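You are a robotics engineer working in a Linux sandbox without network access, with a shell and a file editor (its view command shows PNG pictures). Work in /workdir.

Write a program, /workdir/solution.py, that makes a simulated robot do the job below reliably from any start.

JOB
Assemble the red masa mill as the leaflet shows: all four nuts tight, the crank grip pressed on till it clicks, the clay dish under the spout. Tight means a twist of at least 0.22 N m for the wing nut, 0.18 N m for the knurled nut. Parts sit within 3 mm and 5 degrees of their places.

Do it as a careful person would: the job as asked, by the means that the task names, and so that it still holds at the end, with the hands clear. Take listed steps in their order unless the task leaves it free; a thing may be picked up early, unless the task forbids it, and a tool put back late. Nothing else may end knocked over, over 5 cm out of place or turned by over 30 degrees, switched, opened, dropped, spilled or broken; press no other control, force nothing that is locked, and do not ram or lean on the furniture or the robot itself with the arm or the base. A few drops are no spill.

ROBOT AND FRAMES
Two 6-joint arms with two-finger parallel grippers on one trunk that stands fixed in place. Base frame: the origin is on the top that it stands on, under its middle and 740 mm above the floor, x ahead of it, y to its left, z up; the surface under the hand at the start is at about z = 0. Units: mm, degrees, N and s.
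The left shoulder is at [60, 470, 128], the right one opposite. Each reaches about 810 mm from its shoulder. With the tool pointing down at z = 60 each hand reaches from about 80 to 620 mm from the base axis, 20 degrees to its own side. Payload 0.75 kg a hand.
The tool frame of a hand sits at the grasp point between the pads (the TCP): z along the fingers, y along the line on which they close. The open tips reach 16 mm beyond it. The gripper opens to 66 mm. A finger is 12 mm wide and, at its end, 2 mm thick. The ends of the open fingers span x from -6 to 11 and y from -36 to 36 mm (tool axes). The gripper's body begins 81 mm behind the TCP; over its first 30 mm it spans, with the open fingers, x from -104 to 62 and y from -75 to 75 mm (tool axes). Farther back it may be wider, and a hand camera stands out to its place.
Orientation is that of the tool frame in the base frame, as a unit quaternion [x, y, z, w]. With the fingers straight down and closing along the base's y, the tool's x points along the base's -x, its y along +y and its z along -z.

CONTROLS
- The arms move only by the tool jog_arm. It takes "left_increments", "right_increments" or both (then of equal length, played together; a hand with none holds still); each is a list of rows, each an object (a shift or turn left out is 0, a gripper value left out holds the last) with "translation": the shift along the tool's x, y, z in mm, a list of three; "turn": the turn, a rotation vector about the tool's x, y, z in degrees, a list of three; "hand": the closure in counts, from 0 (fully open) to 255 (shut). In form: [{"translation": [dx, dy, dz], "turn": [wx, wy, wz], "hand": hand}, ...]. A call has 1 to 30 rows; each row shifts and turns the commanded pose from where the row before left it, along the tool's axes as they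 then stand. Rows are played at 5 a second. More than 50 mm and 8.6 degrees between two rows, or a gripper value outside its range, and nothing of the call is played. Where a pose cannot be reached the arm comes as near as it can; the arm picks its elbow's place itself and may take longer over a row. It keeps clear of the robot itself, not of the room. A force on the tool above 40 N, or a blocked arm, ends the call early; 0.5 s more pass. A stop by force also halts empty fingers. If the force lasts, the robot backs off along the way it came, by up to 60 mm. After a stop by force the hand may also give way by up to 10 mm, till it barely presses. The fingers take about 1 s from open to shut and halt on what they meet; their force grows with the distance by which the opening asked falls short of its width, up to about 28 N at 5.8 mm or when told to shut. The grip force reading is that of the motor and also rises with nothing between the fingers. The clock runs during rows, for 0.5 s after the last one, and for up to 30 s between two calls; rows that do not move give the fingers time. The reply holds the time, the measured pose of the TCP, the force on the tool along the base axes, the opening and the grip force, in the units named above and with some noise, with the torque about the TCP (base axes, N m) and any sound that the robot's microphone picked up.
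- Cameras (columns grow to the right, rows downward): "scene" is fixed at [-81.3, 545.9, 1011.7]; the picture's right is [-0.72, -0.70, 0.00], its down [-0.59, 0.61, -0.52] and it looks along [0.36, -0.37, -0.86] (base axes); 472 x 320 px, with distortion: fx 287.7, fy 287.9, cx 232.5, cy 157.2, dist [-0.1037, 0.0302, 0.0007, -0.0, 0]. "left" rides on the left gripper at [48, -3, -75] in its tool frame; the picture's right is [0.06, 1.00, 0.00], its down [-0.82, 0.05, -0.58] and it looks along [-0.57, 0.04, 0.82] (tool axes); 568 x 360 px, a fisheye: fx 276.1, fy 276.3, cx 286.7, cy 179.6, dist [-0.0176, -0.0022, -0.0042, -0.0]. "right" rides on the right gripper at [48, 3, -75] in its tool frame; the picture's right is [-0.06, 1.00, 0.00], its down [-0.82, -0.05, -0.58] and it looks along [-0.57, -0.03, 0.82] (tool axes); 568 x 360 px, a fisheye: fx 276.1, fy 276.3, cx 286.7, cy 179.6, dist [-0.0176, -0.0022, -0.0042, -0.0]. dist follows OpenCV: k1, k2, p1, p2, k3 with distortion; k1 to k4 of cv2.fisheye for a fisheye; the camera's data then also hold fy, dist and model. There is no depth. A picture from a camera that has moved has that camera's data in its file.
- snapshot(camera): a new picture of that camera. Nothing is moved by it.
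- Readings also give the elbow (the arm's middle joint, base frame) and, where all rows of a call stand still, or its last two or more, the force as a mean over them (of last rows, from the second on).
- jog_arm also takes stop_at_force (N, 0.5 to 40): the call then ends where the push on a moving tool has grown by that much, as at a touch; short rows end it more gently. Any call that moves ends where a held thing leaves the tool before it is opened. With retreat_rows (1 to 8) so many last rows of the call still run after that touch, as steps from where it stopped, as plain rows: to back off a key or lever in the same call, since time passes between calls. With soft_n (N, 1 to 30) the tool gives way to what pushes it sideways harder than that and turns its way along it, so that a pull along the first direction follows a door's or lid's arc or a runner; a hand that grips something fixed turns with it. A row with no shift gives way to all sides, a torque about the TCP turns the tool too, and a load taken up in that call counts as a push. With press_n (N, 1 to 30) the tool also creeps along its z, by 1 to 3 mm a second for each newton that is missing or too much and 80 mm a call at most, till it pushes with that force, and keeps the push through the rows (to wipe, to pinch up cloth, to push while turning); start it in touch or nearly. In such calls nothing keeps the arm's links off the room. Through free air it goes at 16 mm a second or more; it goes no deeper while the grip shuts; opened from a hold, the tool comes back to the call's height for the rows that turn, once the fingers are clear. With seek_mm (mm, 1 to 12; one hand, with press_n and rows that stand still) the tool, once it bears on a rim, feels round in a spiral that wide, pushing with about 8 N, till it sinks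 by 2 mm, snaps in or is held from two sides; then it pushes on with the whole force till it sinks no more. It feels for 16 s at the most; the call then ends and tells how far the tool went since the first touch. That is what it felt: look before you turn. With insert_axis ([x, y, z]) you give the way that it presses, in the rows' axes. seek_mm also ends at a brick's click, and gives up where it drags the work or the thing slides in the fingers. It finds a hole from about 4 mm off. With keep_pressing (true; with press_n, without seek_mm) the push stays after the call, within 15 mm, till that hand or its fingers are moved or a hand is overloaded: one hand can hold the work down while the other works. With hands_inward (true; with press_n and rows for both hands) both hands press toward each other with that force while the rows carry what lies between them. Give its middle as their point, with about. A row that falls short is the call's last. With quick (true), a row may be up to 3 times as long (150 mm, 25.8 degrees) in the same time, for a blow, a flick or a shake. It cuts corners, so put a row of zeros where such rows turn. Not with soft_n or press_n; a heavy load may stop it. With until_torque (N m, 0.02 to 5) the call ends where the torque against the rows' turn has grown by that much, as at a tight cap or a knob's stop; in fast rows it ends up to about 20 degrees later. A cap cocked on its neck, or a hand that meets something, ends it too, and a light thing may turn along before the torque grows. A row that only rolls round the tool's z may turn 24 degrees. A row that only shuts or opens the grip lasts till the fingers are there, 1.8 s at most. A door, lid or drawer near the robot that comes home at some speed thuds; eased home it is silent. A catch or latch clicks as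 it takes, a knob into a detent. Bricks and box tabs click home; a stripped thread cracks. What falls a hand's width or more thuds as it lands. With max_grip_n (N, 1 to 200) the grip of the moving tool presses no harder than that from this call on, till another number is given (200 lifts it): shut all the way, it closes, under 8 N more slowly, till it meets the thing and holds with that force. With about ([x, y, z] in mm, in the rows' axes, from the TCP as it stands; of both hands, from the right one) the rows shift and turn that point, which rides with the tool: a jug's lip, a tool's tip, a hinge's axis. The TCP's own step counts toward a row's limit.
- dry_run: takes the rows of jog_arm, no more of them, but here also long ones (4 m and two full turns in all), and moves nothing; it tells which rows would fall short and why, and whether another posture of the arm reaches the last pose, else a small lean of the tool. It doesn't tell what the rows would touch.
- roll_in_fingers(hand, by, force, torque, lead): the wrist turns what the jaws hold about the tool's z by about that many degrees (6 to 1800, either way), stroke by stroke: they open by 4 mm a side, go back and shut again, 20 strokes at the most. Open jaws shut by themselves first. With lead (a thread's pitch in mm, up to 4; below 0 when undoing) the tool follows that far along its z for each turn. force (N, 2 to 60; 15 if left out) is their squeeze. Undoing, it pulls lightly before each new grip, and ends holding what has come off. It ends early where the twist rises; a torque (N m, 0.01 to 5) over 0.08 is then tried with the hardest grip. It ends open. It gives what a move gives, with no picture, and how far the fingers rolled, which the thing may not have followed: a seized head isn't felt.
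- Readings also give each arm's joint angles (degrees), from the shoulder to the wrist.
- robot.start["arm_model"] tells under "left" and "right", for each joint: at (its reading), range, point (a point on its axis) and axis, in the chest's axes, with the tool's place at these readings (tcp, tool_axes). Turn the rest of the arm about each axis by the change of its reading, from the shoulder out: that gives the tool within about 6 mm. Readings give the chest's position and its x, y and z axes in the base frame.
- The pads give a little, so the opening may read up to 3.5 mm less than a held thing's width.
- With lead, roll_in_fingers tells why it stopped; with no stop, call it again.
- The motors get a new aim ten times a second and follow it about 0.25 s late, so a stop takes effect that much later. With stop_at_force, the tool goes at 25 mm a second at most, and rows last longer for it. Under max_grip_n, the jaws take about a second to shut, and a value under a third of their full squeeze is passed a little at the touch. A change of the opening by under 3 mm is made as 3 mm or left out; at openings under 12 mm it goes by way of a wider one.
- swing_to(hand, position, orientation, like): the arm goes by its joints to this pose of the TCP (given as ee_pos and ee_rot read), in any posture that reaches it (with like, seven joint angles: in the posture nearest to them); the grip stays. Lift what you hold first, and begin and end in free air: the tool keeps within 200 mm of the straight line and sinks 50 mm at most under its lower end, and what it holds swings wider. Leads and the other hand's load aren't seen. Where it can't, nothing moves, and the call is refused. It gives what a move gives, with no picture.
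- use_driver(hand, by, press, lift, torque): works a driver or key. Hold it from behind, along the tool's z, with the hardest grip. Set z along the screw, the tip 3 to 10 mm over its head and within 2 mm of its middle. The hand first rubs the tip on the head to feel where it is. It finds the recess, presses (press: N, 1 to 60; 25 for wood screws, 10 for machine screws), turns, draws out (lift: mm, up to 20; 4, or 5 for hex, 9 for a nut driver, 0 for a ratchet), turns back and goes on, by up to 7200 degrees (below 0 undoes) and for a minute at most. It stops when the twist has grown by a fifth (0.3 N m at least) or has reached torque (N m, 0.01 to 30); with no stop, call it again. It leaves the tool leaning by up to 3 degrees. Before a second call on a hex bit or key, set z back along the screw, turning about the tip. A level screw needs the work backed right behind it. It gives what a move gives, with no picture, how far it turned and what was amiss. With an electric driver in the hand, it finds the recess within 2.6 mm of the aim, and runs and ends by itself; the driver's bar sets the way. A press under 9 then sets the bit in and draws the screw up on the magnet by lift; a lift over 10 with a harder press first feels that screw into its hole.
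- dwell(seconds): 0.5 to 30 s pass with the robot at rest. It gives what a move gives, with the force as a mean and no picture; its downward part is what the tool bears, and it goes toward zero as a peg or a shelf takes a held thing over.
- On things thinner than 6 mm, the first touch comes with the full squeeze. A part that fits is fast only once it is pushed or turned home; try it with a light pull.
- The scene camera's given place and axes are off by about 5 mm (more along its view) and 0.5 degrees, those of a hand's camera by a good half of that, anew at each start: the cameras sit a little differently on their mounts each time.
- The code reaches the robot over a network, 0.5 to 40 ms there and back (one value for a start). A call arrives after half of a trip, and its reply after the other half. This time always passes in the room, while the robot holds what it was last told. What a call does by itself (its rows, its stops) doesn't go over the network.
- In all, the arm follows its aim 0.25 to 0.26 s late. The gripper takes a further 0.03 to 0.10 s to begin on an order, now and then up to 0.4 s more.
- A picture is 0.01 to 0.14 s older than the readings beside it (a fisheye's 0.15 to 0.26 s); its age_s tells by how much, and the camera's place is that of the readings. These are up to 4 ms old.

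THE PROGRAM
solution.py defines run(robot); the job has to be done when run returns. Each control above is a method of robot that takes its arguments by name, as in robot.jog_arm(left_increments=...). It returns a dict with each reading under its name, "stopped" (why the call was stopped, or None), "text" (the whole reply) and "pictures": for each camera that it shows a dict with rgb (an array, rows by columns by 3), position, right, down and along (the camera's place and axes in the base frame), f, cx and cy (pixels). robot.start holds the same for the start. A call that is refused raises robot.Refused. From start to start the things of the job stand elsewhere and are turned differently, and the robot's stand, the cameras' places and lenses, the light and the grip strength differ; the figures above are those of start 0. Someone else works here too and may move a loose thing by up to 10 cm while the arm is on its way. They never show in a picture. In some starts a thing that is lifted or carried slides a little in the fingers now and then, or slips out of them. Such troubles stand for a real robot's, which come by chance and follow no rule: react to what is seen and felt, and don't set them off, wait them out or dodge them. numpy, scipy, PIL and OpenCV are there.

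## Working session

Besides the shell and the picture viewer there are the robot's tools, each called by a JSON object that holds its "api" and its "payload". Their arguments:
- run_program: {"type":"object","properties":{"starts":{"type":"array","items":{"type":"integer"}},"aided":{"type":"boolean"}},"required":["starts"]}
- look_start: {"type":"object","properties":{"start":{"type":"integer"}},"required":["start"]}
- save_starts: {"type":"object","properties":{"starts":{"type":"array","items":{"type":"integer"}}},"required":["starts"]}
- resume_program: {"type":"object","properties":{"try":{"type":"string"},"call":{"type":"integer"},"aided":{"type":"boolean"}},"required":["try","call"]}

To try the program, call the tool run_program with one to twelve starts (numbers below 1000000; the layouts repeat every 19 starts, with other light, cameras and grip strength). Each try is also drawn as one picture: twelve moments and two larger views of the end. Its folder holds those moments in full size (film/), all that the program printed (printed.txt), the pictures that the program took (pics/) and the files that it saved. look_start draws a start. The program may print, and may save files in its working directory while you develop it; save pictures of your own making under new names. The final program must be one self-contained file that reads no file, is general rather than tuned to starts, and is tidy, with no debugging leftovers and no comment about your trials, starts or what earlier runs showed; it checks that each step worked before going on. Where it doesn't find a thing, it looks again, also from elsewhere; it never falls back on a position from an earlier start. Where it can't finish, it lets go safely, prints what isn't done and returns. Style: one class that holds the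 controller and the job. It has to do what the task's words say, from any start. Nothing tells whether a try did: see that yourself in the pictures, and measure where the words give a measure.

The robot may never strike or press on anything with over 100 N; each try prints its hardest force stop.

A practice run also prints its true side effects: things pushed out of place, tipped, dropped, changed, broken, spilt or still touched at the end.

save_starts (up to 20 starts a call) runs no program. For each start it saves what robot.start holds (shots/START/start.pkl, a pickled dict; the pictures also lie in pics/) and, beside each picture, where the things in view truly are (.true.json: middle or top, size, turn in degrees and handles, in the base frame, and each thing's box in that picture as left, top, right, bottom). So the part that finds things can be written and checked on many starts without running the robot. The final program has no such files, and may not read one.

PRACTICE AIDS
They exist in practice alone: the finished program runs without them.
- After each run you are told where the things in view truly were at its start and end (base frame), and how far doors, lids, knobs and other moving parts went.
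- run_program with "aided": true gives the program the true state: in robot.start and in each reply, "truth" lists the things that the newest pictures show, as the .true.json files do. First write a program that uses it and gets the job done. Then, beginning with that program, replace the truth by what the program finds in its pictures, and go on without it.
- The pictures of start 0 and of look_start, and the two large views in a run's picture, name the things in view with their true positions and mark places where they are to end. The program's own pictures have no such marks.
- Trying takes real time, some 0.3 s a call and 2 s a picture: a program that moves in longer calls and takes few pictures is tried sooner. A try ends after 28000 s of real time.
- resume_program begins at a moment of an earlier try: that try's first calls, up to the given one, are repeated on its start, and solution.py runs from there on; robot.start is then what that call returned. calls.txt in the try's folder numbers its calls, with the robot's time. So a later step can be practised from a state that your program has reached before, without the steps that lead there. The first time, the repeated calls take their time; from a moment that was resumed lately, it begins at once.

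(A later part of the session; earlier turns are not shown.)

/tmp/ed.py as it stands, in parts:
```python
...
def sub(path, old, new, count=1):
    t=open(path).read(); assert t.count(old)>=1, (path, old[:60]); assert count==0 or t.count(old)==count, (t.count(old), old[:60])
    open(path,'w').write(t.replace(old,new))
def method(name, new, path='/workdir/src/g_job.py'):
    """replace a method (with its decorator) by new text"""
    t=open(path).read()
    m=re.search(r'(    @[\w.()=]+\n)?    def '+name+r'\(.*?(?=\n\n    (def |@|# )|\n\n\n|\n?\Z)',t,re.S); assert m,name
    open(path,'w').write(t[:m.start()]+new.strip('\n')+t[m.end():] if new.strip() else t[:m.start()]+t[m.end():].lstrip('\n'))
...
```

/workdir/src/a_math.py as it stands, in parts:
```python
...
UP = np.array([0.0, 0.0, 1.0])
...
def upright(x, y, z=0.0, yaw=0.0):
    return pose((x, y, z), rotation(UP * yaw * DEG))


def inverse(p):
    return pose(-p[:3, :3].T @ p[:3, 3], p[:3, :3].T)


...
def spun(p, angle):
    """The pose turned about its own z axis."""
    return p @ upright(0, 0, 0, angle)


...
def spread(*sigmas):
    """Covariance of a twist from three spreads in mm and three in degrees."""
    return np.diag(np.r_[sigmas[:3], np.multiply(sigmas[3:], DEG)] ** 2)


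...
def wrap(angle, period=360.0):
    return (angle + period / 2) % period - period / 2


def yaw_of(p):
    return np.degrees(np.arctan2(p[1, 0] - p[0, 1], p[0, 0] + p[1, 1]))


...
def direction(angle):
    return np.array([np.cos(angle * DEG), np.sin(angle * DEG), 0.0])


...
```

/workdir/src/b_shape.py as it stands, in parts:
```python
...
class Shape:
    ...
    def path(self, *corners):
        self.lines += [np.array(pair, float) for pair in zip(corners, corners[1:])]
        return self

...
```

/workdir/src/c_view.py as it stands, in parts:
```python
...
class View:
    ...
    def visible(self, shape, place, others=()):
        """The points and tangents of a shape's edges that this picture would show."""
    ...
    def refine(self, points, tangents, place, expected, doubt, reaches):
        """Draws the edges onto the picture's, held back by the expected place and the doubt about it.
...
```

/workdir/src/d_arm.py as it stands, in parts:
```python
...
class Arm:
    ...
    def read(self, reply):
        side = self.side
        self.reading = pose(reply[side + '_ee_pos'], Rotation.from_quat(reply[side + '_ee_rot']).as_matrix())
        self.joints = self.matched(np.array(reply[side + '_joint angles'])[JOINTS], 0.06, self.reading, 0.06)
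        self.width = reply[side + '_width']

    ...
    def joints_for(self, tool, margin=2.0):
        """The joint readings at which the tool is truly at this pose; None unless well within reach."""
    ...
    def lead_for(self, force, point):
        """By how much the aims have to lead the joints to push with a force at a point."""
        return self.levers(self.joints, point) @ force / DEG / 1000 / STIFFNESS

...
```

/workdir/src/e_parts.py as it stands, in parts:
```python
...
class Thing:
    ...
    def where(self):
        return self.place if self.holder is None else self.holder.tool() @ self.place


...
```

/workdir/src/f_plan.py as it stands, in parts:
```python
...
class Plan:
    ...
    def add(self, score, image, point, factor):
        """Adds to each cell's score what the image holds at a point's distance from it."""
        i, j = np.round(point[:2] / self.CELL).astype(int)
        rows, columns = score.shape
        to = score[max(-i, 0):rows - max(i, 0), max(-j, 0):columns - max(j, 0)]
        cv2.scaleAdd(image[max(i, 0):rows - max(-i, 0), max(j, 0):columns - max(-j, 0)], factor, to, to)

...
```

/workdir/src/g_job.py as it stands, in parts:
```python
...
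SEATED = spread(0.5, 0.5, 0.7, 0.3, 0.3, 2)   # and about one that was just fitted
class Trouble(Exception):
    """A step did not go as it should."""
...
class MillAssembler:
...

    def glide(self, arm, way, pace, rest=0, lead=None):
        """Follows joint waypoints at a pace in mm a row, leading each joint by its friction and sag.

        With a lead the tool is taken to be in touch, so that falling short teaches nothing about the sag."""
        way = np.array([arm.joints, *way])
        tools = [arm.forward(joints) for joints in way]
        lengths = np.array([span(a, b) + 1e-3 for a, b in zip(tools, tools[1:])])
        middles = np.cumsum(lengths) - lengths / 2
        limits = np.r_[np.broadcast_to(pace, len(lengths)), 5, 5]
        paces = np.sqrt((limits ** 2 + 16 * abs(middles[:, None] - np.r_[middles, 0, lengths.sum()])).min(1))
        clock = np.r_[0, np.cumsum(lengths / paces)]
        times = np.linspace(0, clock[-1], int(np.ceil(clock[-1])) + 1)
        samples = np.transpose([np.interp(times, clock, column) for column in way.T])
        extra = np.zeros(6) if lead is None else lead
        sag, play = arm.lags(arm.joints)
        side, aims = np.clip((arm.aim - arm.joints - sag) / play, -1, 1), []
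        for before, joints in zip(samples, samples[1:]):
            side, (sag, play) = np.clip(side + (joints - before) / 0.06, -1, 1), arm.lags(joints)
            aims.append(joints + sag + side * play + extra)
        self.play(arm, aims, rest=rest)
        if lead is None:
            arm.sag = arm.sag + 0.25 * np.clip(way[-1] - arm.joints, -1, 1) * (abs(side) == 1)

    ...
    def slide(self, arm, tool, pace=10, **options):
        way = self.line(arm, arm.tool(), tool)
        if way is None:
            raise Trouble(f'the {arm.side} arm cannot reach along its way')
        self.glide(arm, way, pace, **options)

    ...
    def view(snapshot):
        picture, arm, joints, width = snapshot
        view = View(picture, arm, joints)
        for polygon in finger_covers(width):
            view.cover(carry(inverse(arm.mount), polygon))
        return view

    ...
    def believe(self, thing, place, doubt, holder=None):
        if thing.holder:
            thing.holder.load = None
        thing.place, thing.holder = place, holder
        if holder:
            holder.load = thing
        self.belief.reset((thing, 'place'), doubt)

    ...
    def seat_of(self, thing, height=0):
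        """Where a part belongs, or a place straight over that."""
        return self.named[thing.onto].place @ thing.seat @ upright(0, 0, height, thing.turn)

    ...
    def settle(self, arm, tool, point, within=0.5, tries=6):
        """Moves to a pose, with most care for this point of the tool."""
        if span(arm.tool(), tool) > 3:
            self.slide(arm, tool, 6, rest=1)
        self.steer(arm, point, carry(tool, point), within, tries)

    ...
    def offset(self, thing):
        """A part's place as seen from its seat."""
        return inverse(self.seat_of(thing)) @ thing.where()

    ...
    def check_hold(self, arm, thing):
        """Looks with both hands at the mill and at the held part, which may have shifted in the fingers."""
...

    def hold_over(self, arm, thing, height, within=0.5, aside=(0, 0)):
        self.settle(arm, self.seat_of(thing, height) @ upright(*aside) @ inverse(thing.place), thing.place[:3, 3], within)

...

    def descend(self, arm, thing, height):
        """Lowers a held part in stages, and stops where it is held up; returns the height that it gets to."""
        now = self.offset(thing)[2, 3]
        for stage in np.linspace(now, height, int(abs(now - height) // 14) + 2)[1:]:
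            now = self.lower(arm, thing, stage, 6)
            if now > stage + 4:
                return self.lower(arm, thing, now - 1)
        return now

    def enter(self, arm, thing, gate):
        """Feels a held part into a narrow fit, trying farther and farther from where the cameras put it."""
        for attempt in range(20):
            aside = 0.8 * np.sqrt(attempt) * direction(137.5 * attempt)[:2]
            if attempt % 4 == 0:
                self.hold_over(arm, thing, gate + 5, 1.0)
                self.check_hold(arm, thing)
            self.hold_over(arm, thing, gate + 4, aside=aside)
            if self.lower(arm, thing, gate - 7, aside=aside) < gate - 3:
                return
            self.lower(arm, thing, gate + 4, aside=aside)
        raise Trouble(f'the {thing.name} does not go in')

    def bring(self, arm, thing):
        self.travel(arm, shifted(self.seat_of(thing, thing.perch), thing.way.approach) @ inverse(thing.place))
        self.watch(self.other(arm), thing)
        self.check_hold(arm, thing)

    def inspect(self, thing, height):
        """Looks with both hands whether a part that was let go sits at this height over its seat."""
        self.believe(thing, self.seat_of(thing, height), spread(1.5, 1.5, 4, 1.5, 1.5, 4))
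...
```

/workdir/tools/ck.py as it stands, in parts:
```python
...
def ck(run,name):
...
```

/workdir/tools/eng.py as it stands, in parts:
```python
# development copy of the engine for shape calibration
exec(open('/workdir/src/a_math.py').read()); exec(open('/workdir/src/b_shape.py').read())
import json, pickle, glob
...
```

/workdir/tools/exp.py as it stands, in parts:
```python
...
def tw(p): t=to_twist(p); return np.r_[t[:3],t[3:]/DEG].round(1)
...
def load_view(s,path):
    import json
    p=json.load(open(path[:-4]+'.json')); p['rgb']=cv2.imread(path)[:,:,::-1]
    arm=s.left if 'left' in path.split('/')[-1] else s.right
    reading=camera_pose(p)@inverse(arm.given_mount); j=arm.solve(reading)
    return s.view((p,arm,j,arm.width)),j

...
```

```bash
cd /workdir; cat src/a_math.py; cat src/f_plan.py; cat tools/ed.py; cat tools/dev.py | head -40; cat tools/o.sh; cat tools/p1.py
```

```text
import collections
import dataclasses
import functools
import itertools

import cv2
import numpy as np
from scipy.sparse.csgraph import dijkstra
from scipy.spatial import ConvexHull, cKDTree
from scipy.spatial.transform import Rotation

# ----------------------------------------------------------------------------------------------
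# Poses: 4 x 4 matrices in millimetres. A twist is a shift (mm) and a rotation vector (rad).
# ----------------------------------------------------------------------------------------------

UP = np.array([0.0, 0.0, 1.0])
DEG = np.pi / 180


def rotation(vector):
    return cv2.Rodrigues(np.asarray(vector, float))[0]


def rotation_vector(matrix):
    return Rotation.from_matrix(matrix[:3, :3]).as_rotvec()


def pose(position=(0, 0, 0), axes=None):
    out = np.eye(4)
    out[:3, 3] = position
    if axes is not None:
        out[:3, :3] = axes
    return out


def upright(x, y, z=0.0, yaw=0.0):
    return pose((x, y, z), rotation(UP * yaw * DEG))


def inverse(p):
    return pose(-p[:3, :3].T @ p[:3, 3], p[:3, :3].T)


def carry(p, points):
    return np.asarray(points, float) @ p[:3, :3].T + p[:3, 3]


def shifted(p, shift):
    return pose(p[:3, 3] + shift, p[:3, :3])


def raised(p, height):
    return shifted(p, UP * height)


def spun(p, angle):
    """The pose turned about its own z axis."""
    return p @ upright(0, 0, 0, angle)


def from_twist(twist):
    return pose(twist[:3], rotation(twist[3:]))


def to_twist(p):
    return np.r_[p[:3, 3], rotation_vector(p)]


def adjoint(p):
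    """Takes a twist from the frame p to its parent."""
    out = np.zeros((6, 6))
    out[:3, :3] = out[3:, 3:] = p[:3, :3]
    out[:3, 3:] = np.cross(p[:3, 3], p[:3, :3].T).T
    return out


def spread(*sigmas):
    """Covariance of a twist from three spreads in mm and three in degrees."""
    return np.diag(np.r_[sigmas[:3], np.multiply(sigmas[3:], DEG)] ** 2)


def unit(vectors):
    vectors = np.asarray(vectors, float)
    return vectors / (np.linalg.norm(vectors, axis=-1, keepdims=True) + 1e-12)


def wrap(angle, period=360.0):
    return (angle + period / 2) % period - period / 2


def yaw_of(p):
    return np.degrees(np.arctan2(p[1, 0] - p[0, 1], p[0, 0] + p[1, 1]))


def tilt_of(p):
    return np.degrees(np.arccos(np.clip(p[2, 2], -1, 1)))


def heading(vector):
    return np.degrees(np.arctan2(vector[1], vector[0]))


def direction(angle):
    return np.array([np.cos(angle * DEG), np.sin(angle * DEG), 0.0])


def tool_axes(azimuth, lean):
    """Axes of a tool that leans from straight down so that its tips point towards the azimuth."""
    return rotation(UP * azimuth * DEG) @ rotation((0, -lean * DEG, 0)) @ np.diag([-1.0, 1.0, -1.0])


def between(a, b, share):
    turn = rotation_vector(inverse(a) @ b)
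    return pose(a[:3, 3] + share * (b[:3, 3] - a[:3, 3]), a[:3, :3] @ rotation(share * turn))




# ----------------------------------------------------------------------------------------------
# Searching: several views put together into a plan of the table, in which the parts are sought.
# ----------------------------------------------------------------------------------------------

class Plan:
    """Edges and colours of a patch of the table as seen from above, level by level."""

    CELL = 1.5

    def __init__(self, views, low, high):
        self.views, self.layers = views, {}
        self.knots = np.dstack(np.meshgrid(*(np.arange(a, b, 8 * self.CELL) for a, b in zip(low, high)), indexing='ij'))
        self.places = cv2.resize(self.knots, None, fx=8, fy=8)
        self.free, self.tints = np.ones(self.places.shape[:2], np.float32), []
        for view in views:
            red, green, blue = np.moveaxis(np.log(view.image() + 10), 2, 0)
            around = cv2.medianBlur(view.rgb[..., 1].astype(np.uint8), 61)
            tint = np.dstack([red - green, blue - green, green - np.log(around + np.float32(10))])
            table = tint[(view.open > 0) & (red - green < -0.06) & (blue < green)]
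            self.tints.append(np.float16(tint - np.median(table, axis=0) if len(table) > 3000 else tint))

    def layer(self, height):
        """Five channels: the edges' strength by their doubled angle, redness, blueness and lightness."""
        if height not in self.layers:
            total, weights = np.zeros(self.places.shape[:2] + (5,), np.float32), np.full(self.places.shape[:2], 0.1, np.float32)
            for view, tint in zip(self.views, self.tints):
                points = carry(inverse(view.eye()), np.insert(self.knots, 2, height, axis=2))
                near = (300 / np.linalg.norm(points, axis=2)) ** 4 * view.shows(points)
                if near.max() > 0.2:
                    box = tuple(slice(i.min(), i.max() + 1) for i in np.nonzero(near > 0.2))
                    pixels, near = (cv2.resize(a[box].astype(np.float32), None, fx=8, fy=8) for a in (view.project(points), near))
                    box = tuple(slice(8 * part.start, 8 * part.stop) for part in box)
                    weight = near * cv2.erode(view.at(view.open, pixels, cv2.INTER_NEAREST), None)
                    colours = view.at(np.float32(tint), pixels)
                    edges = doubled_edges(*(cv2.Scharr(colours, -1, *way) / 32 for way in ((0, 1), (1, 0))))
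                    total[box] += np.dstack([edges, colours]) * weight[..., None]
                    weights[box] += weight
            self.layers[height] = np.float16(cv2.split(cv2.GaussianBlur(total / weights[..., None], (0, 0), 0.6)))
        return self.layers[height]

    def strike(self, points):
        """Leaves out the cells under these points, which belong to something known."""
        cells = np.round((points[:, :2] - self.places[8, 8]) / self.CELL).astype(int) + 8
        taken = np.zeros_like(self.free)
        taken[tuple(cells[((cells >= 0) & (cells < taken.shape)).all(1)].T)] = 1
        self.free *= 1 - cv2.dilate(taken, np.ones((5, 5)))

    def add(self, score, image, point, factor):
        """Adds to each cell's score what the image holds at a point's distance from it."""
        i, j = np.round(point[:2] / self.CELL).astype(int)
        rows, columns = score.shape
        to = score[max(-i, 0):rows - max(i, 0), max(-j, 0):columns - max(j, 0)]
        cv2.scaleAdd(image[max(i, 0):rows - max(-i, 0), max(j, 0):columns - max(-j, 0)], factor, to, to)

    def candidates(self, thing, count):
        """The places where the plan looks most like the thing, each with its score."""
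        eye, draw = UP * 1e4, np.random.default_rng(0)
        edges, tangents = thing.shape.outline(eye, self.CELL)
        level = draw.permutation(np.nonzero((abs(tangents[:, 2]) < 0.3) & ~thing.shape.hides(edges, eye))[0])[:60]
        face = draw.permutation(thing.fine[~thing.shape.hides(thing.fine, eye, 0.1)])[:30]
        *heights, middle = 5 * np.round((np.r_[edges[level, 2], face[:, 2].mean()] + thing.rest) / 5)
        layers = {height: [channel * self.free for channel in self.layer(height)[:2]] for height in set(heights)}
        unlike = sum(((tint - mean) / width) ** 2 for tint, mean, width in zip(np.float32(self.layer(middle)[2:]), *thing.colour))
        likeness = np.exp(-unlike / 2) * self.free
        best, yaws = np.full((2, *likeness.shape), -1.0)
        for yaw in np.arange(0, thing.period or 1, 3 * self.CELL / thing.size / DEG):
            turn, score = upright(0, 0, 0, yaw), np.zeros_like(likeness)
            for point in carry(turn, face):
                self.add(score, likeness, point, 1 / len(face))
            for point, (x, y, _), height in zip(carry(turn, edges[level]), carry(turn, tangents[level]), heights):
                self.add(score, layers[height][0], point, (y * y - x * x) / len(level))
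                self.add(score, layers[height][1], point, -2 * x * y / len(level))
            yaws[score > best] = yaw
            best = np.maximum(best, score)
        found = []
        for _ in range(count):
            cell = np.unravel_index(best.argmax(), best.shape)
            found.append((best[cell], upright(*self.places[cell], thing.rest, yaws[cell])))
            best[np.linalg.norm(self.places - self.places[cell], axis=2) < 20] = -1
        return found
import re
def sub(path, old, new, count=1):
    t=open(path).read(); assert t.count(old)>=1, (path, old[:60]); assert count==0 or t.count(old)==count, (t.count(old), old[:60])
    open(path,'w').write(t.replace(old,new))
def method(name, new, path='/workdir/src/g_job.py'):
    """replace a method (with its decorator) by new text"""
    t=open(path).read()
    m=re.search(r'(    @[\w.()=]+\n)?    def '+name+r'\(.*?(?=\n\n    (def |@|# )|\n\n\n|\n?\Z)',t,re.S); assert m,name
    open(path,'w').write(t[:m.start()]+new.strip('\n')+t[m.end():] if new.strip() else t[:m.start()]+t[m.end():].lstrip('\n'))
G='/workdir/src/g_job.py'
import glob as _g, pickle, json, sys, time
for _f in sorted(_g.glob('/workdir/src/*.py')): exec(compile(open(_f).read(),_f,'exec'))
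sys.path.insert(0,'/workdir/tools')
from base import readlog
np.set_printoptions(precision=2,suppress=True,linewidth=220)
def draw(v,items,box,size=600,gain=1.4):
    x,y,h=box; k=size/(2*h); M=np.array([[k,0,-(x-h)*k],[0,k,-(y-h)*k]])
    src=v.rgb
    im=cv2.warpAffine(np.ascontiguousarray(src[:,:,::-1]).astype(np.uint8),M,(size,size),flags=cv2.INTER_CUBIC); im=(255*(im/255.)**(1/gain)).astype(np.uint8)
    for uv,col in items:
        for p in (uv-[x-h,y-h])*k:
            if np.isfinite(p).all() and abs(p).max()<1e4: cv2.circle(im,(int(round(p[0])),int(round(p[1]))),1,col,-1)
    return im
def sheet(ims,cols,dst='/workdir/v/a.png'):
    ims=list(ims)
    while len(ims)%cols: ims.append(ims[0]*0)
    cv2.imwrite(dst,np.vstack([np.hstack(ims[i:i+cols]) for i in range(0,len(ims),cols)]))
def overlay(v,sh,rel,size=450,pad=1.3,text='',others=(),dots=True):
    P,T=v.visible(sh,rel,others)
    if len(P)<2: return np.zeros((size,size,3),np.uint8)
    uv=v.project(carry(rel,P)); c=(uv.max(0)+uv.min(0))/2; h=max((uv.max(0)-uv.min(0)).max()/2*pad,12)
    im=draw(v,[(uv,(255,0,255))] if dots else [],(c[0],c[1],h),size); cv2.putText(im,text,(4,14),0,0.5,(0,255,255)); return im
def shots_of(run):
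    """(index, side, picture, last reading) for each snapshot of a logged run"""
    L=readlog(f'/workdir/runs/{run}/log.pkl'); last=L[0][2]; out=[]
    for i,(n,kw,r,dt) in enumerate(L):
        if n=='snapshot': out.append((i,kw['camera'],r['pictures'][kw['camera']],last))
        elif 'left_ee_pos' in r: last=r
    return L[0][2],out
#!/bin/bash
# compact view of out.txt
grep -v " ck \|VERDICT\|Not done" /workdir/runs/$1/out.txt | sed -e 's/  */ /g; s/\[ /[/g; s/ \]/]/g; s/\.0\b//g; s/moves/mv/' | cut -c1-${2:-120}
exec(open('/workdir/tools/p2.py').read())
only=os.environ.get('ONLY')
for n in map(int,sys.argv[1:]):
    s=found(n); s.mill.place=raised(s.mill.place,0); print('start',n)
    for th in s.things[2:]:
        out=[]; t=time.time(); p0=th.place[:2,3].round()
        for k in range(3):
            if only and th.name not in only.split(','):
                if th.name=='crank': th.turn=-90-yaw_of(s.named['spindle'].place)
                break
            try: w=s.plan(th)
            except Trouble as e: out.append('NONE'); break
            out.append('%s %.1f [%s -> %s] drop %d'%(w.arm.side[0],w.cost,describe(s.lying(th)@w.grip.tool),describe(w.goal@w.grip.tool),w.drop)+('' if w.final else ' stage %s'%w.goal[:2,3]))
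            th.stand=None; th.rest=0; th.place=w.goal
            if w.final: break
        if out: print('  %-14s'%th.name,p0,' | '.join(out),'%.0fs'%(time.time()-t),flush=True)
        th.place=s.seat_of(th); th.seated=True
```

```bash
cd /workdir; cat src/b_shape.py; cat runs/054*start7*/out.txt | head -60; ls runs | tail -20
```

```text
# ----------------------------------------------------------------------------------------------
# Shapes: what a part looks like from a given eye, and what it hides.
# ----------------------------------------------------------------------------------------------

class Shape:
    """Turned surfaces about upright axes and convex solids, with the edges that show in a picture."""

    def __init__(self):
        self.cones, self.solids, self.rings, self.lines, self.flanks = [], [], [], [], []

    def turned(self, profile, at=(0, 0), rings=None, flanks=None):
        """A surface turned from (radius, height) corners; rings and flanks pick those that show."""
        for i, (a, b) in enumerate(zip(profile, profile[1:])):
            self.cones.append((*at, *a, *b))
            if a[1] != b[1] and (flanks is None or i in flanks):
                self.flanks.append((*at, *a, *b))
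        self.rings += [(*at, *c) for i, c in enumerate(profile) if c[0] > 0 and (rings is None or i in rings)]
        return self

    def solid(self, corners):
        hull = ConvexHull(corners)
        self.solids.append((np.unique(hull.equations.round(5), axis=0), hull.points[hull.simplices]))
        return self

    def box(self, low, high, frame=None, edges='xyz'):
        frame = np.eye(4) if frame is None else frame
        self.solid(carry(frame, list(itertools.product(*zip(low, high)))))
        for axis in ('xyz'.index(name) for name in edges):
            for corner in itertools.product(*zip(low, high)):
                if corner[axis] == low[axis]:
                    end = np.array(corner, float)
                    end[axis] = high[axis]
                    self.lines.append(carry(frame, [corner, end]))
        return self

    def path(self, *corners):
        self.lines += [np.array(pair, float) for pair in zip(corners, corners[1:])]
        return self

    def square(self, side, z):
        h = side / 2
        return self.path((h, h, z), (-h, h, z), (-h, -h, z), (h, -h, z), (h, h, z))

    def outline(self, eye, step):
        """Points on the edges as seen from the eye, about a step apart, and their tangents."""
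        points, tangents, lines = [], [], list(self.lines)
        for x, y, r, z in self.rings:
            count = max(12, int(2 * np.pi * r / step))
            a = np.arange(count) * 2 * np.pi / count
            points.append(np.c_[x + r * np.cos(a), y + r * np.sin(a), np.full(count, z)])
            tangents.append(np.c_[-np.sin(a), np.cos(a), np.zeros(count)])
        for x, y, r0, z0, r1, z1 in self.flanks:
            away = np.hypot(eye[0] - x, eye[1] - y)
            at_eye = r0 + (r1 - r0) * (eye[2] - z0) / (z1 - z0)
            if away > abs(at_eye):
                for side in (1, -1):
                    a = np.arctan2(eye[1] - y, eye[0] - x) + side * np.arccos(at_eye / away)
                    lines.append(np.array([(x + r * np.cos(a), y + r * np.sin(a), z) for r, z in ((r0, z0), (r1, z1))]))
        for a, b in lines:
            count = max(1, int(np.linalg.norm(b - a) / step))
            points.append(a + np.outer((np.arange(count) + 0.5) / count, b - a))
            tangents.append(np.tile(unit(b - a), (count, 1)))
        return np.vstack(points), np.vstack(tangents)

    def depth(self, origins, ways, near=0.0):
        """How far each ray goes before it meets the shape (infinite where it passes by)."""
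        origins, ways = np.broadcast_arrays(np.asarray(origins, np.float32), np.asarray(ways, np.float32))
        best = np.full(len(ways), np.inf, np.float32)
        with np.errstate(all='ignore'):
            for x, y, r0, z0, r1, z1 in self.cones:
                ox, oy, oz = origins[:, 0] - x, origins[:, 1] - y, origins[:, 2]
                dx, dy, dz = ways.T
                if z0 == z1:
                    t = (z0 - oz) / dz
                    r = np.hypot(ox + t * dx, oy + t * dy)
                    best = np.where((t > near) & (t < best) & (r >= min(r0, r1)) & (r <= max(r0, r1)), t, best)
                    continue
                slope = (r1 - r0) / (z1 - z0)
                r = r0 + slope * (oz - z0)
                a = dx * dx + dy * dy - (slope * dz) ** 2
                b = ox * dx + oy * dy - r * slope * dz
                root = np.sqrt(b * b - a * (ox * ox + oy * oy - r * r))
                for t in ((-b - root) / a, (-b + root) / a):
                    z = oz + t * dz
                    best = np.where((t > near) & (t < best) & (z >= min(z0, z1)) & (z <= max(z0, z1)), t, best)
            for planes, _ in self.solids:
                facing = ways @ planes[:, :3].T + 1e-9
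                t = -(origins @ planes[:, :3].T + planes[:, 3]) / facing
                enter, leave = np.where(facing < 0, t, near).max(1), np.where(facing > 0, t, np.inf).min(1)
                t = np.maximum(enter, near)
                best = np.where((leave > t) & (t < best), t, best)
        return best

    def hides(self, points, eye, near=1.0):
        ways = eye - points
        return self.depth(points, unit(ways), near) < np.linalg.norm(ways, axis=1)

    def cloud(self, step):
        """Points all over the surface, about a step apart."""
        patches = []
        for x, y, r0, z0, r1, z1 in self.cones:
            a, share = np.meshgrid(np.linspace(0, 2 * np.pi, int(12 * max(r0, r1) / step) + 6),
                                   np.linspace(0, 1, int(2 * np.hypot(r1 - r0, z1 - z0) / step) + 2))
            r = r0 + share * (r1 - r0)
            patches.append(np.dstack([x + r * np.cos(a), y + r * np.sin(a), z0 + share * (z1 - z0)]))
        for a, b, c in (triangle for _, triangles in self.solids for triangle in triangles):
            u, v = np.meshgrid(*(np.linspace(0, 1, int(2 * np.linalg.norm(side) / step) + 2) for side in (b - a, c - a)))
            patches.append((a + u[..., None] * (b - a) + v[..., None] * (c - a))[u + v <= 1])
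        corners = [triangles.reshape(-1, 3) for _, triangles in self.solids]
        points = np.vstack(corners + [patch.reshape(-1, 3) for patch in patches])
        return points[np.unique(np.floor(points / step).astype(int) @ (1 << 24, 1 << 12, 1), return_index=True)[1]]
[0 473s] upper plate [445. 347.] l 1.4 -45@104 -> -45@-15 drop 0.0 
[29 522s]  gate 45 moves 14 [-0.1  0.5 37.8  0.  -0.3  0.4]
[32 523s] trial 0 [0. 0. 0.] shift [-0.   0.1 -0.2 -0.  -0.   0.1]
[43 537s]   push 2 19.6 [18.0] 12.4 [11.0] [ 2.6 -5.4 -5.9] [ 0.8 -1.2 12.4 -0.6  0.4 -0.3]
[50 542s] trial 1 [0. 0. 0.] shift [-0.   0.4 -0.2  0.9  0.  -0. ]
[59 554s]   push 5 20.2 [20.0] 10.1 [9.0] [ 2.2 -5.8 -4.9] [ 1.3 -2.6 10.1 -0.8  0.6 -0.3]
[66 560s] trial 2 [-1.43  1.    0.25] shift [-0.1  0.8 -0.1  0.9 -0.2  0. ]
[77 574s]   push 2 20.3 [19.0] 12.9 [5.0] [ 2.5 -5.4 -4.7] [ 1.  -0.2 12.9 -0.5  0.3 -0.5]
[85 581s] trial 3 [-1.43  1.    0.25] shift [ 0.5 -0.8 -0.  -0.8 -1.  -0. ]
[100 606s]   push 5 21.7 [21.0] 20.8 [20.0] 20.8 [22.0] 21.0 [21.0] [ 0.6 -4.6  2.9] [-1.7  1.4 21.   0.6 -1.   0.4]
[108 612s] trial 4 [-0.59  0.64  0.2 ] shift [-0.2  0.2  0.2 -0.4  0.6 -0.1]
[122 635s]   push 2 21.4 [22.0] 21.3 [21.0] 21.1 [22.0] 21.1 [22.0] [ 1.  -4.9  0.4] [ 1.9  2.1 21.1  0.6 -0.4  0.1]
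[131 643s] trial 5 [-0.59  0.64  0.2 ] shift [-0.1 -0.2  0.1 -0.4  0.2 -0. ]
[146 667s]   push 5 21.9 [21.0] 21.5 [22.0] 21.3 [22.0] 21.3 [22.0] [ 1.7 -5.8  2.2] [-0.4 -0.5 21.3  0.7 -0.1  0.2]
[156 675s] trial 6 [0.32 0.03 0.3 ] shift [-0.  -0.2  0.  -0.5 -0.  -0.1]
[171 700s]   push 2 21.6 [22.0] 21.5 [22.0] 21.2 [22.0] 21.2 [22.0] [ 1.8 -4.3  1.9] [ 1.2  3.  21.2  0.7 -0.   0.5]
[179 707s] trial 7 [0.32 0.03 0.3 ] shift [ 0.  -0.2  0.  -0.5 -0.   0.1]
[189 727s]   push 5 22.0 [21.0] 21.4 [22.0] 21.4 [22.0] 21.2 [22.0] [ 3.1 -3.2  0.2] [-0.9  0.5 21.2  0.5 -0.1  1.1]
[193 729s] trial 8 [-0.81 -0.18 -0.27] shift [ 0.  -0.1  0.2 -0.2  0.  -0.1]
[208 754s]   push 2 22.4 [21.0] 21.7 [22.0] 21.5 [22.0] 21.5 [21.0] [ 1.7 -4.1 -2. ] [-0.4 -0.5 21.5  0.5  0.  -0.7]
[216 760s] trial 9 [-0.81 -0.18 -0.27] shift [ 0.1 -0.1 -0.1 -0.4 -0.1 -0.3]
[231 785s]   push 5 21.5 [22.0] 20.6 [20.0] 21.2 [22.0] 21.0 [22.0] [ 0.6 -4.6  3.9] [ 1.   0.3 21.   0.6  0.2 -1. ]
[237 789s] trial 10 [ 0.66  0.04 -0.16] shift [ 0.1 -0.1  0.2 -0.5 -0.2 -0.2]
[251 812s]   push 2 21.6 [22.0] 21.1 [22.0] 21.2 [22.0] 21.1 [22.0] [ 0.9 -4.3  1.3] [ 2.7  1.  21.1  0.6  0.  -0.7]
[258 817s] trial 11 [ 0.66  0.04 -0.16] shift [ 0.  -0.2  0.1 -0.4 -0.1 -0.1]
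[269 838s]   push 5 21.9 [21.0] 21.3 [22.0] 21.2 [22.0] 16.1 [4.0] [ 2.3 -3.7 -2.1] [ 1.8 -0.7 16.1 -0.2  0.4 -0.5]
[279 846s] trial 12 [-0.86 -0.28  0.  ] shift [ 0.7 -0.4 -0.7 -4.5 -2.9  1.7]
[289 867s]   push 2 22.0 [20.0] 17.7 [15.0] 17.0 [16.0] 16.3 [10.0] [ 1.  -5.3 -6.3] [ 1.8 -2.3 16.3  0.  -0.3 -0.2]
[298 874s] trial 13 [-0.86 -0.28  0.  ] shift [ 0.1 -0.  -0.2  0.3  0.7  0.1]
[313 899s]   push 5 21.4 [21.0] 21.3 [20.0] 21.1 [20.0] 21.5 [21.0] [ 1.3 -5.   0.2] [ 1.1  1.4 21.5  0.8 -0.5  0.4]
VERDICT [('corn hopper', [445.0, 548.0, 35.0], 0.0, 0, -79.0), ('upper plate', [394.0, 78.0, 134.0], 118.0, 0, 153.0), ('bearing bridge', [590.0, -220.0, 7.0], 0.0, 0, -69.0), ('nylon bush', [255.0, -153.0, 12.0], 0.0, 0, -93.0), ('mill crank', [474.0, -119.0, 15.0], 0.0, 0, -113.0), ('crank washer', [189.0, -244.0, 39.0], 37.0, 0, -68.0), ('clay dish', [359.0, -331.0, 19.0], 0.0, 0, -73.0), ('wing nut0', [162.0, 17.0, 10.0], 0.0, 0, -59.0), ('knurled nut', [296.0, 32.0, 9.0], 0.0, 0, -110.0), ('crank grip', [460.0, -9.0, 21.0], 0.0, 0, -113.0), ('wing nut1', [339.0, -140.0, 10.0], 0.0, 0, 49.0)]
050_start3
050_start5
050_start6
050_start7
050_start8
050_start9
051_start0
051_start1
051_start10
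051_start2
051_start3
051_start5
051_start6
051_start7
051_start8
051_start9
052_start7
053_start5
054_start7
055_start5
```

```bash
cd /workdir; ls -t tools | head -12; cat tools/$(ls -t tools | grep -v ed.py | head -1); echo ----; cat tools/p2.py; cat tools/ck.py; ls runs/054_start7 runs/054_start7/pics | head -30
```

```text
d2.py
d1.py
ck.py
p2.py
devjob.py
ed.py
mont.py
o.sh
dev.py
m1.py
exp.py
p1.py
import re,glob,collections,sys
D=collections.defaultdict(list)
for f in sorted(glob.glob('/workdir/runs/051_*/log.txt')+glob.glob('/workdir/runs/04[1-9]_*/log.txt')):
    L=open(f).read().split('\n')
    for i,l in enumerate(L):
        if '#  inspect' in l:
            fs=[re.search(r'fit \d+ (\w) (.*?) (?:(OK|REJ) sup ([\d.]+) n (\d+)|hidden)',x) for x in L[i-2:i]]
            if all(fs): D[fs[0].group(2)].append('/'.join((m.group(4) or '0.--')[2:] for m in fs))
for k,v in D.items(): print(k,' '.join(v))
----
exec(open('/workdir/tools/exp.py').read())
os.chdir('/workdir/v')
def found(n):
    s=load(f'/workdir/v/found{n}.pkl',Counted(type('R',(),dict(start={},Refused=None))))
    for a,b in zip(s.things,make_things()):
        for k,v in vars(b).items():
            if k!="place": setattr(a,k,v)
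    s.draw=np.random.default_rng(0)
    if not getattr(s,'newmill',0): s.mill.place=raised(s.mill.place,-2); s.newmill=1
    for a in s.arms: a.joints=a.joints_for(pose(a.shoulder*(1,1,0)+260*direction(15*np.sign(a.shoulder[1]))+UP*290,tool_axes(15*np.sign(a.shoulder[1]),20)))
    s.floor=0; return s
if __name__=='__main__' and len(sys.argv)>1 and 'p2' in sys.argv[0]:
  for n in map(int,sys.argv[1:]):
    s=found(n); L,R=s.arms; N=s.named; b=N['bronze bush']; b.place=s.seat_of(b); sp=N['spindle']; p0=sp.place; print(n,fmt(p0),fmt(N['wiper'].place))
    for yaw in range(0,90,10):
        sp.place=p0; sp.seat=upright(0,0,49,yaw); out=[]
        for th,a in ((sp,R),(N['wiper'],L)):
            goals=[spun(s.seat_of(th),t) for t in SQUARE]
            c,g,goal,d=s.choose(a,th,s.lying(th),goals,th.drop)
            out.append('%5.1f [%s -> %s] %d'%(c,describe(s.lying(th)@g),describe(goal@g),d) if g is not None else 'none')
            sp.place=s.seat_of(sp)
        print('  ',yaw,' | '.join(out))
exec(open('/workdir/tools/exp.py').read())
os.chdir('/workdir/v')
def ck(run,name):
    s=load(f'/workdir/runs/{run}/ck_{name}.pkl',Counted(type('R',(),dict(start={},Refused=None))))
    s.draw=np.random.default_rng(0)
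    for a,b in zip(s.things,make_things()):
        for k,v in vars(b).items():
            if k not in ('place','holder','seated','way','perch','turn','stand','rest') or k not in vars(a): setattr(a,k,v)
    s.keep=False; s.log=lambda *a:0
    return s
runs/054_start7:
calls.txt
film
film.png
fits
log.txt
out.txt
pics
printed.txt
solution.py

runs/054_start7/pics:
337_right.json
337_right.png
341_left.json
341_left.png
346_left.json
346_left.png
350_left.json
350_left.png
351_right.json
351_right.png
358_left.json
358_left.png
359_right.json
359_right.png
369_left.json
369_left.png
370_right.json
370_right.png
```

```bash
cd /workdir; cp -r src old/src_055; cat > /tmp/e1.py <<'EOF'
exec(open('/workdir/tools/ed.py').read())
P='/workdir/src/e_parts.py'; F='/workdir/src/f_plan.py'; A='/workdir/src/a_math.py'
# --- scrub
sub(G,"def glide(self, arm, way, pace, rest=0, lead=None):","def glide(self, arm, way, pace, rest=0, lead=None, led=1):")
sub(G,"        With a lead the tool is taken to be in touch, so that falling short teaches nothing about the sag.\"\"\"",
"        With a lead the tool is taken to be in touch, so that falling short teaches nothing about the sag.\n        Joints whose entry in led is 0 are not led by their friction.\"\"\"")
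sub(G,"aims.append(joints + sag + side * play + extra)","aims.append(joints + sag + side * play * led + extra)")
method('hold_over','''
    def carrying(self, thing, height, aside=(0, 0, 0)):
        """The tool pose that holds a part at a height over its seat, shifted aside (mm) and turned (degrees)."""
        return self.seat_of(thing, height) @ upright(*aside[:2], 0, aside[2]) @ inverse(thing.place)

    def hold_over(self, arm, thing, height, within=0.5, aside=(0, 0, 0)):
        self.settle(arm, self.carrying(thing, height, aside), thing.place[:3, 3], within)
''')
method('lower','''
    def lower(self, arm, thing, height, pace=4, aside=(0, 0, 0)):
        """Lowers a held part towards a height over its seat, and returns the height that it gets to."""
        self.slide(arm, self.carrying(thing, height, aside), pace, rest=1, lead=np.zeros(6))
        return self.offset(thing)[2, 3]

    def rub(self, arm, thing, height, radius, aside=(0, 0, 0)):
        """Like lower, for a part that is held up: it first goes round in a circle under a light push, twisting to and fro."""
        level = max(height, self.offset(thing)[2, 3] - 5)
        circle = [radius * direction(36 * i) + 1.8 * (-1) ** i * UP for i in range(11)] + [0]
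        way = [arm.joints_for(self.carrying(thing, level, np.add(aside, each)), 0) for each in circle]
        if all(joints is not None for joints in way):
            self.glide(arm, way, 7, 1, arm.lead_for(-3 * UP, thing.where()[:3, 3]), (1, 0, 1, 1, 1, 1))
        return self.lower(arm, thing, height, aside=aside)
''')
method('descend','''
    def descend(self, arm, thing, height):
        """Lowers a held part in stages, and stops where it stays held up."""
        now = self.offset(thing)[2, 3]
        for stage in np.linspace(now, height, int(abs(now - height) // 14) + 2)[1:]:
            now = self.lower(arm, thing, stage, 6)
            if now > stage + 6:
                now = self.rub(arm, thing, stage, 1)
            if now > stage + 4:
                self.lower(arm, thing, now - 1)
                break
''')
method('enter','''
    def enter(self, arm, thing, gate):
        """Feels a held part into a narrow fit, trying farther and farther from where the cameras put it."""
        for attempt in range(12):
            aside = 0.6 * np.sqrt(attempt) * direction(137.5 * attempt) + UP * 1.2 * wrap(attempt, 3) * bool(thing.period)
            if attempt % 2 == 0:
                self.hold_over(arm, thing, gate + 5, 1.0)
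                self.check_hold(arm, thing)
            self.hold_over(arm, thing, gate + 4, aside=aside)
            height = self.lower(arm, thing, gate - 7, aside=aside)
            # A nut goes only a little way on before its thread stops it.
            deep = gate - 3 + min(attempt / 2, 2.5) * bool(thing.perch)
            for radius in (1, 2, 3.2):
                if height >= deep or thing.perch and radius == 1:
                    height = self.rub(arm, thing, gate - 7, radius, aside)
            if height < deep:
                return
            self.lower(arm, thing, gate + 4, aside=aside)
        raise Trouble(f'the {thing.name} does not go in')
''')
# --- yaw scan
method('orient','''
    def orient(self, view, thing, turns, beyond=0):
        """Turns the belief about a thing to where its edges beyond a radius match the picture best."""
        place, scores = inverse(view.eye()) @ thing.where(), {}
        hiders = self.hiders(view, thing)
        for turn in turns:
            points, tangents = view.visible(thing.shape, spun(place, turn), hiders)
            far = np.hypot(*points.T[:2]) >= beyond
            if far.sum() >= 12:
                scores[turn] = view.refine(points[far], tangents[far], *[spun(place, turn)] * 2, spread(*[0.1] * 6), (3, 2.5)).support
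        thing.place = spun(thing.place, max(scores, key=scores.get, default=0))
''')
EOF
python3 /tmp/e1.py; grep -n "orient" src/g_job.py; ls /tmp/*.py v/*.py 2>/dev/null | tail; grep -ln "75" /tmp/*.py tools/d*.py 2>/dev/null
```

```text
83:                   orientation=Rotation.from_matrix(tool[:3, :3]).as_quat().tolist(), like=np.insert(aim, 2, 0).tolist())
618:    def orient(self, view, thing, turns, beyond=0):
636:            self.orient(view, thing)
/tmp/a.py
/tmp/e1.py
/tmp/ed.py
/tmp/j.py
/tmp/t.py
v/rect.py
/tmp/a.py
tools/d1.py
```

```bash
cd /workdir; cat tools/d1.py; echo; cat /tmp/a.py | head -40
```

```text
exec(open('/workdir/tools/ck.py').read())
import glob
for run,ckr,lo in (('054_start7','051_start7',0),('051_start7','051_start7',360),('051_start10','051_start10',350)):
    s=ck(ckr,'08'); th=s.named['upper plate']; s.believe(th,s.seat_of(th,27),SEATED)
    fs=[f for f in sorted(glob.glob(f'/workdir/runs/{run}/pics/*_right.png')) if int(f.split('/')[-1][:3])>lo]
    print(run,len(fs))
    for f in fs[::max(1,len(fs)//9)][:12]:
        v,j=load_view(s,f); ex=inverse(v.eye())@th.place
        if np.linalg.norm(ex[:3,3])>400: continue
        fit=v.fit(th.shape,ex,spread(2,2,3,1,1,0.3))
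        if not fit or fit.support<0.35: continue
        sc=[]
        for turn in np.arange(-6,6.1,1):
            p=spun(fit.place,turn); P,T=v.visible(th.shape,p); ear=np.hypot(*P[:,:2].T)>75
            sc.append(v.refine(P[ear],T[ear],p,p,spread(*[0.05]*6),(2.5,)).support)
        print(f[-13:-10],'%.2f'%fit.support,ear.sum(),tw(inverse(s.seat_of(th))@v.eye()@fit.place),(np.array(sc)*100).astype(int))

import cv2,json,numpy as np,sys
ims=[]
for n in (0,1,5,12):
    f=f'/workdir/shots/{n}/pics/000_scene'; c=json.load(open(f+'.json')); im=cv2.imread(f+'.png')
    R=np.array([c['right'],c['down'],c['along']]); K=np.array([[c['f'],0,c['cx']],[0,c['fy'],c['cy']],[0,0,1]])
    xs=np.arange(900,-300,-3.); ys=np.arange(950,-750,-3.); X,Y=np.meshgrid(xs,ys,indexing='ij')
    P=(np.dstack([X,Y,0*X]).reshape(-1,3)-c['position'])@R.T
    uv=cv2.projectPoints(P,np.zeros(3),np.zeros(3),K,np.array(c['dist']))[0].reshape(*X.shape,2).astype(np.float32)
    o=cv2.remap(im,uv,None,cv2.INTER_CUBIC)
    for y in range(-700,1000,100): cv2.line(o,(int((950-y)/3),0),(int((950-y)/3),8),(0,255,255)); cv2.putText(o,str(y),(int((950-y)/3)-12,20),0,0.33,(0,255,255))
    for x in range(-200,900,100): cv2.line(o,(0,int((900-x)/3)),(8,int((900-x)/3)),(0,255,255)); cv2.putText(o,str(x),(10,int((900-x)/3)+4),0,0.33,(0,255,255))
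    ims.append(o); print(n,c['position'])
cv2.imwrite('/workdir/v/a.png',np.vstack([np.hstack(ims[:2]),np.hstack(ims[2:])]))
```

```bash
cd /workdir; cat > /tmp/e2.py <<'EOF'
exec(open('/workdir/tools/ed.py').read())
method('orient','''
    def orient(self, view, thing, fit, turns, beyond=0):
        """Turns the belief about a thing to where its edges beyond a radius match the picture best."""
        scores, hiders, doubt = {}, self.hiders(view, thing), spread(0.2, 0.2, 0.2, 0.05, 0.05, 0.05)
        for turn in turns:
            place = spun(fit.place, turn)
            points, tangents = view.visible(thing.shape, place, hiders)
            far = np.hypot(*points.T[:2]) >= beyond
            if far.sum() >= 12:
                scores[turn] = view.refine(points[far], tangents[far], place, place, doubt, (3, 2.5)).support
        seen = view.eye() @ spun(fit.place, max(scores, key=scores.get, default=0))
        thing.place = spun(thing.place, yaw_of(inverse(thing.where()) @ seen))
''')
EOF
python3 /tmp/e2.py; cat > tools/d3.py <<'EOF'
exec(open('/workdir/tools/ck.py').read())
import glob
for n in map(int,sys.argv[1:]):
    run='051_start%d'%n
    s=ck(run,'08' if os.path.exists(f'/workdir/runs/{run}/ck_08.pkl') else '07'); th=s.named['upper plate']; 
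    if th.holder: th.holder.load=None
    th.holder=None
    s.believe(th,s.seat_of(th,36),SEATED)
    L=open(f'/workdir/runs/{run}/log.txt').read()
    calls=[int(x) for x in re.findall(r'fit (\d+) r upper plate',L)]
    calls_txt=open(f'/workdir/runs/{run}/calls.txt').read().split('\n')
    fs=sorted(glob.glob(f'/workdir/runs/{run}/pics/*_right.png'))
    k=0
    for f in fs:
        no=int(f.split('/')[-1][:3])
        if not calls or not calls[0]+10<no<calls[-1]+70 or k>5: continue
        v,j=load_view(s,f); ex=inverse(v.eye())@th.place
        if np.linalg.norm(ex[:3,3])>400: continue
        fit=v.fit(th.shape,ex,spread(2,2,12,1,1,0.3),keep=8)
        if not fit or fit.support<0.35: continue
        sc=[]; k+=1
        for turn in np.arange(-6,6.1,1):
            p=spun(fit.place,turn); P,T=v.visible(th.shape,p); ear=np.hypot(*P[:,:2].T)>75
            sc.append(v.refine(P[ear],T[ear],p,p,spread(.2,.2,.2,.05,.05,.05),(3,2.5)).support)
        print(n,no,'%.2f'%fit.support,ear.sum(),tw(inverse(s.seat_of(th))@v.eye()@fit.place),(np.array(sc)*100).astype(int))
EOF
python3 tools/d3.py 0 1 2 5 6 9 7 10
```

```text
0 323 0.37 118 [-2.5 -2.  49.1 -0.4  0.2 -0. ] [12 13 10  9 11 19 24 22 17 11 11 13 12]
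0 335 0.39 117 [-1.6  0.1 27.1  0.1  0.5  0.1] [14 11 11 13 22 27 26 22 14 15 20 16 12]
0 366 0.37 78 [-0.3  0.9  1.2  0.5 -0.3  0.3] [11 12 12 12 13 24 42 41 24 13 12 18 24]
0 369 0.36 78 [-0.3  0.4  1.6  0.5 -0.1  0.1] [13 11 11  8 10 24 34 35 20 14 14 15 25]
1 332 0.38 92 [-0.3 -0.2 -9.4  0.9 -1.6  0.1] [21 18 15 12 11 11 19 20 11 12 15 17 18]
1 340 0.46 90 [ 0.3 -0.2 48.7 -1.  -0.5  0.2] [15 17 14 15 28 41 43 26 17 13 18 20 16]
1 355 0.50 116 [-1.3 -0.1 25.8 -0.7  0.  -0.4] [19 19 13 14 27 33 37 23 16 16 18 21 17]
1 367 0.44 102 [ 0.2 -0.1  0.8 -0.1 -0.5  0.1] [16 16 13 11 14 23 25 25 17 16 21 22 19]
1 384 0.48 78 [-0.9 -0.1  0.2  0.2 -0.4  0.1] [15 14 11 13 18 24 28 27 26 16 17 16 22]
1 388 0.45 78 [-0.2  0.   0.5 -0.2 -0.4  0. ] [18 16 13 12 12 20 29 29 28 18 18 18 21]
2 326 0.41 123 [ 1.1 -1.2 47.7 -0.7 -0.1 -0.3] [14 15 17 21 24 34 42 31 20 17 16 22 22]
2 337 0.42 117 [ 1.  -0.2 28.6 -0.1 -0.6 -0. ] [21 25 21 17 22 37 47 38 27 17 16 18 23]
2 371 0.44 88 [-0.2 -0.9  1.9 -0.4 -0.2 -0.1] [13  9  7  7 13 24 27 21 18  8 13 12  9]
2 379 0.44 90 [-0.  -0.9  1.8 -0.5 -0.2 -0.2] [17 10  7  9 12 27 30 22 20  8 14 10  9]
5 337 0.40 123 [ 1.6 -0.7 49.7 -0.  -2.3 -0.1] [14 18 18 19 24 30 29 22 19 16 17 16 12]
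5 350 0.45 117 [-0.2  0.3 26.9  0.2 -1.1 -0.2] [13 13 13 16 22 28 31 24 16 13 14 17 15]
5 364 0.41 100 [-0.6  0.1  1.  -0.3  0.  -0.1] [24 20 16 13 15 24 25 18 13 10 11 18 17]
6 287 0.39 110 [ -2.2  -1.  -11.6   1.4  -1.    0.1] [19 14 16 12  9 16 21 19 15 19 20 17 16]
6 303 0.40 82 [ -3.5  -1.2 -11.4   0.9  -0.6   0.1] [ 8  9 14 10  5  7 12 14 15 16 15 11 13]
6 307 0.37 118 [ 1.7  1.1 48.6 -0.7 -0.4  0. ] [ 9 14 14 19 23 28 32 21 15 13 14 14  8]
6 317 0.39 117 [ 0.2  1.2 26.2 -0.5 -0.1  0.2] [13 14 13 17 24 23 33 25 17 16 17 16 13]
6 329 0.36 94 [ 1.5 -0.1  1.9 -0.2 -0.1 -0.2] [13 11  9 11 17 30 25 16 11  9 15 18 15]
6 345 0.40 88 [ 0.1  0.2  1.1 -0.4 -0.2 -0.3] [16 14  7  9 16 29 28 20 19 10 12 10  8]
9 323 0.40 95 [  2.1   2.4 -11.4  -1.7   0.    0. ] [15 15 20 17 13 12 12 17 26 21 16 17 16]
9 332 0.46 123 [-2.9 -0.9 47.  -0.1  0.5  0.1] [15 15 11 15 23 30 33 22 16 11 16 18 15]
9 345 0.46 117 [-2.4 -0.3 29.1  0.2  0.6 -0. ] [16 16 15 19 23 30 34 22 16 12 19 21 11]
9 359 0.41 99 [-1.6 -0.9  1.6 -0.1  0.5 -0.1] [15 15 19 18 20 25 23 16 16 14 17 16 14]
9 383 0.48 80 [-2.6 -1.6  3.4 -0.4  0.4  0.1] [22 21 27 19 29 37 37 33 20 16 16 16 14]
9 386 0.46 52 [-1.4 -1.3  2.4 -0.2  0.4 -0. ] [13 13 14 20 30 40 38 21 20 17 18 21 20]
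7 356 0.41 120 [-0.8 -0.4 48.   0.1  0.1  0.1] [10 14 15 15 16 18 27 25 28 21 15 14 13]
7 367 0.45 117 [ 1.2 -0.  28.1 -0.6  0.   0.2] [10 13 14 14 18 17 25 30 30 16 12 17 20]
7 402 0.43 117 [ 0.3 -0.1 28.4 -0.9  0.1  0.2] [ 9 10 16 16 14 18 23 27 29 18 13 13 19]
7 443 0.44 117 [-0.7  0.4 27.  -0.4  0.4 -0. ] [14 16 13 13 19 26 30 29 22 15 15 20 21]
7 481 0.45 117 [ 0.8  0.8 28.4 -0.6  0.1  0.2] [12 10 14 16 11 17 24 30 31 21 13 15 19]
7 519 0.43 117 [-0.  -0.3 30.2 -0.3 -0.   0. ] [12 10  8 16 15 16 20 22 27 33 26 16 12]
10 343 0.45 101 [ 1.4  0.4 48.5 -0.4  0.4  0.3] [13 20 19 18 12 17 27 34 33 20 14 17 17]
10 355 0.48 117 [ 0.6  0.2 28.3 -0.4  0.2  0.1] [15 15 17 17 16 19 27 30 32 23 19 18 16]
10 394 0.47 117 [-0.4 -0.5 26.8 -1.4  0.3  0.1] [15 17 14 15 17 17 26 28 29 21 16 16 21]
10 430 0.47 117 [ 0.6 -0.2 31.1 -1.   0.1  0.2] [13 15 17 21 18 18 25 29 35 27 20 18 17]
10 474 0.45 117 [-0.7  0.4 29.3 -0.2  0.1  0.2] [ 9 16 18 18 15 18 28 30 32 25 20 17 16]
10 497 0.45 100 [ 1.6 -0.7  2.5 -0.2 -0.1 -0. ] [18 17 20 20 19 23 26 22 16 17 17 17 18]
```

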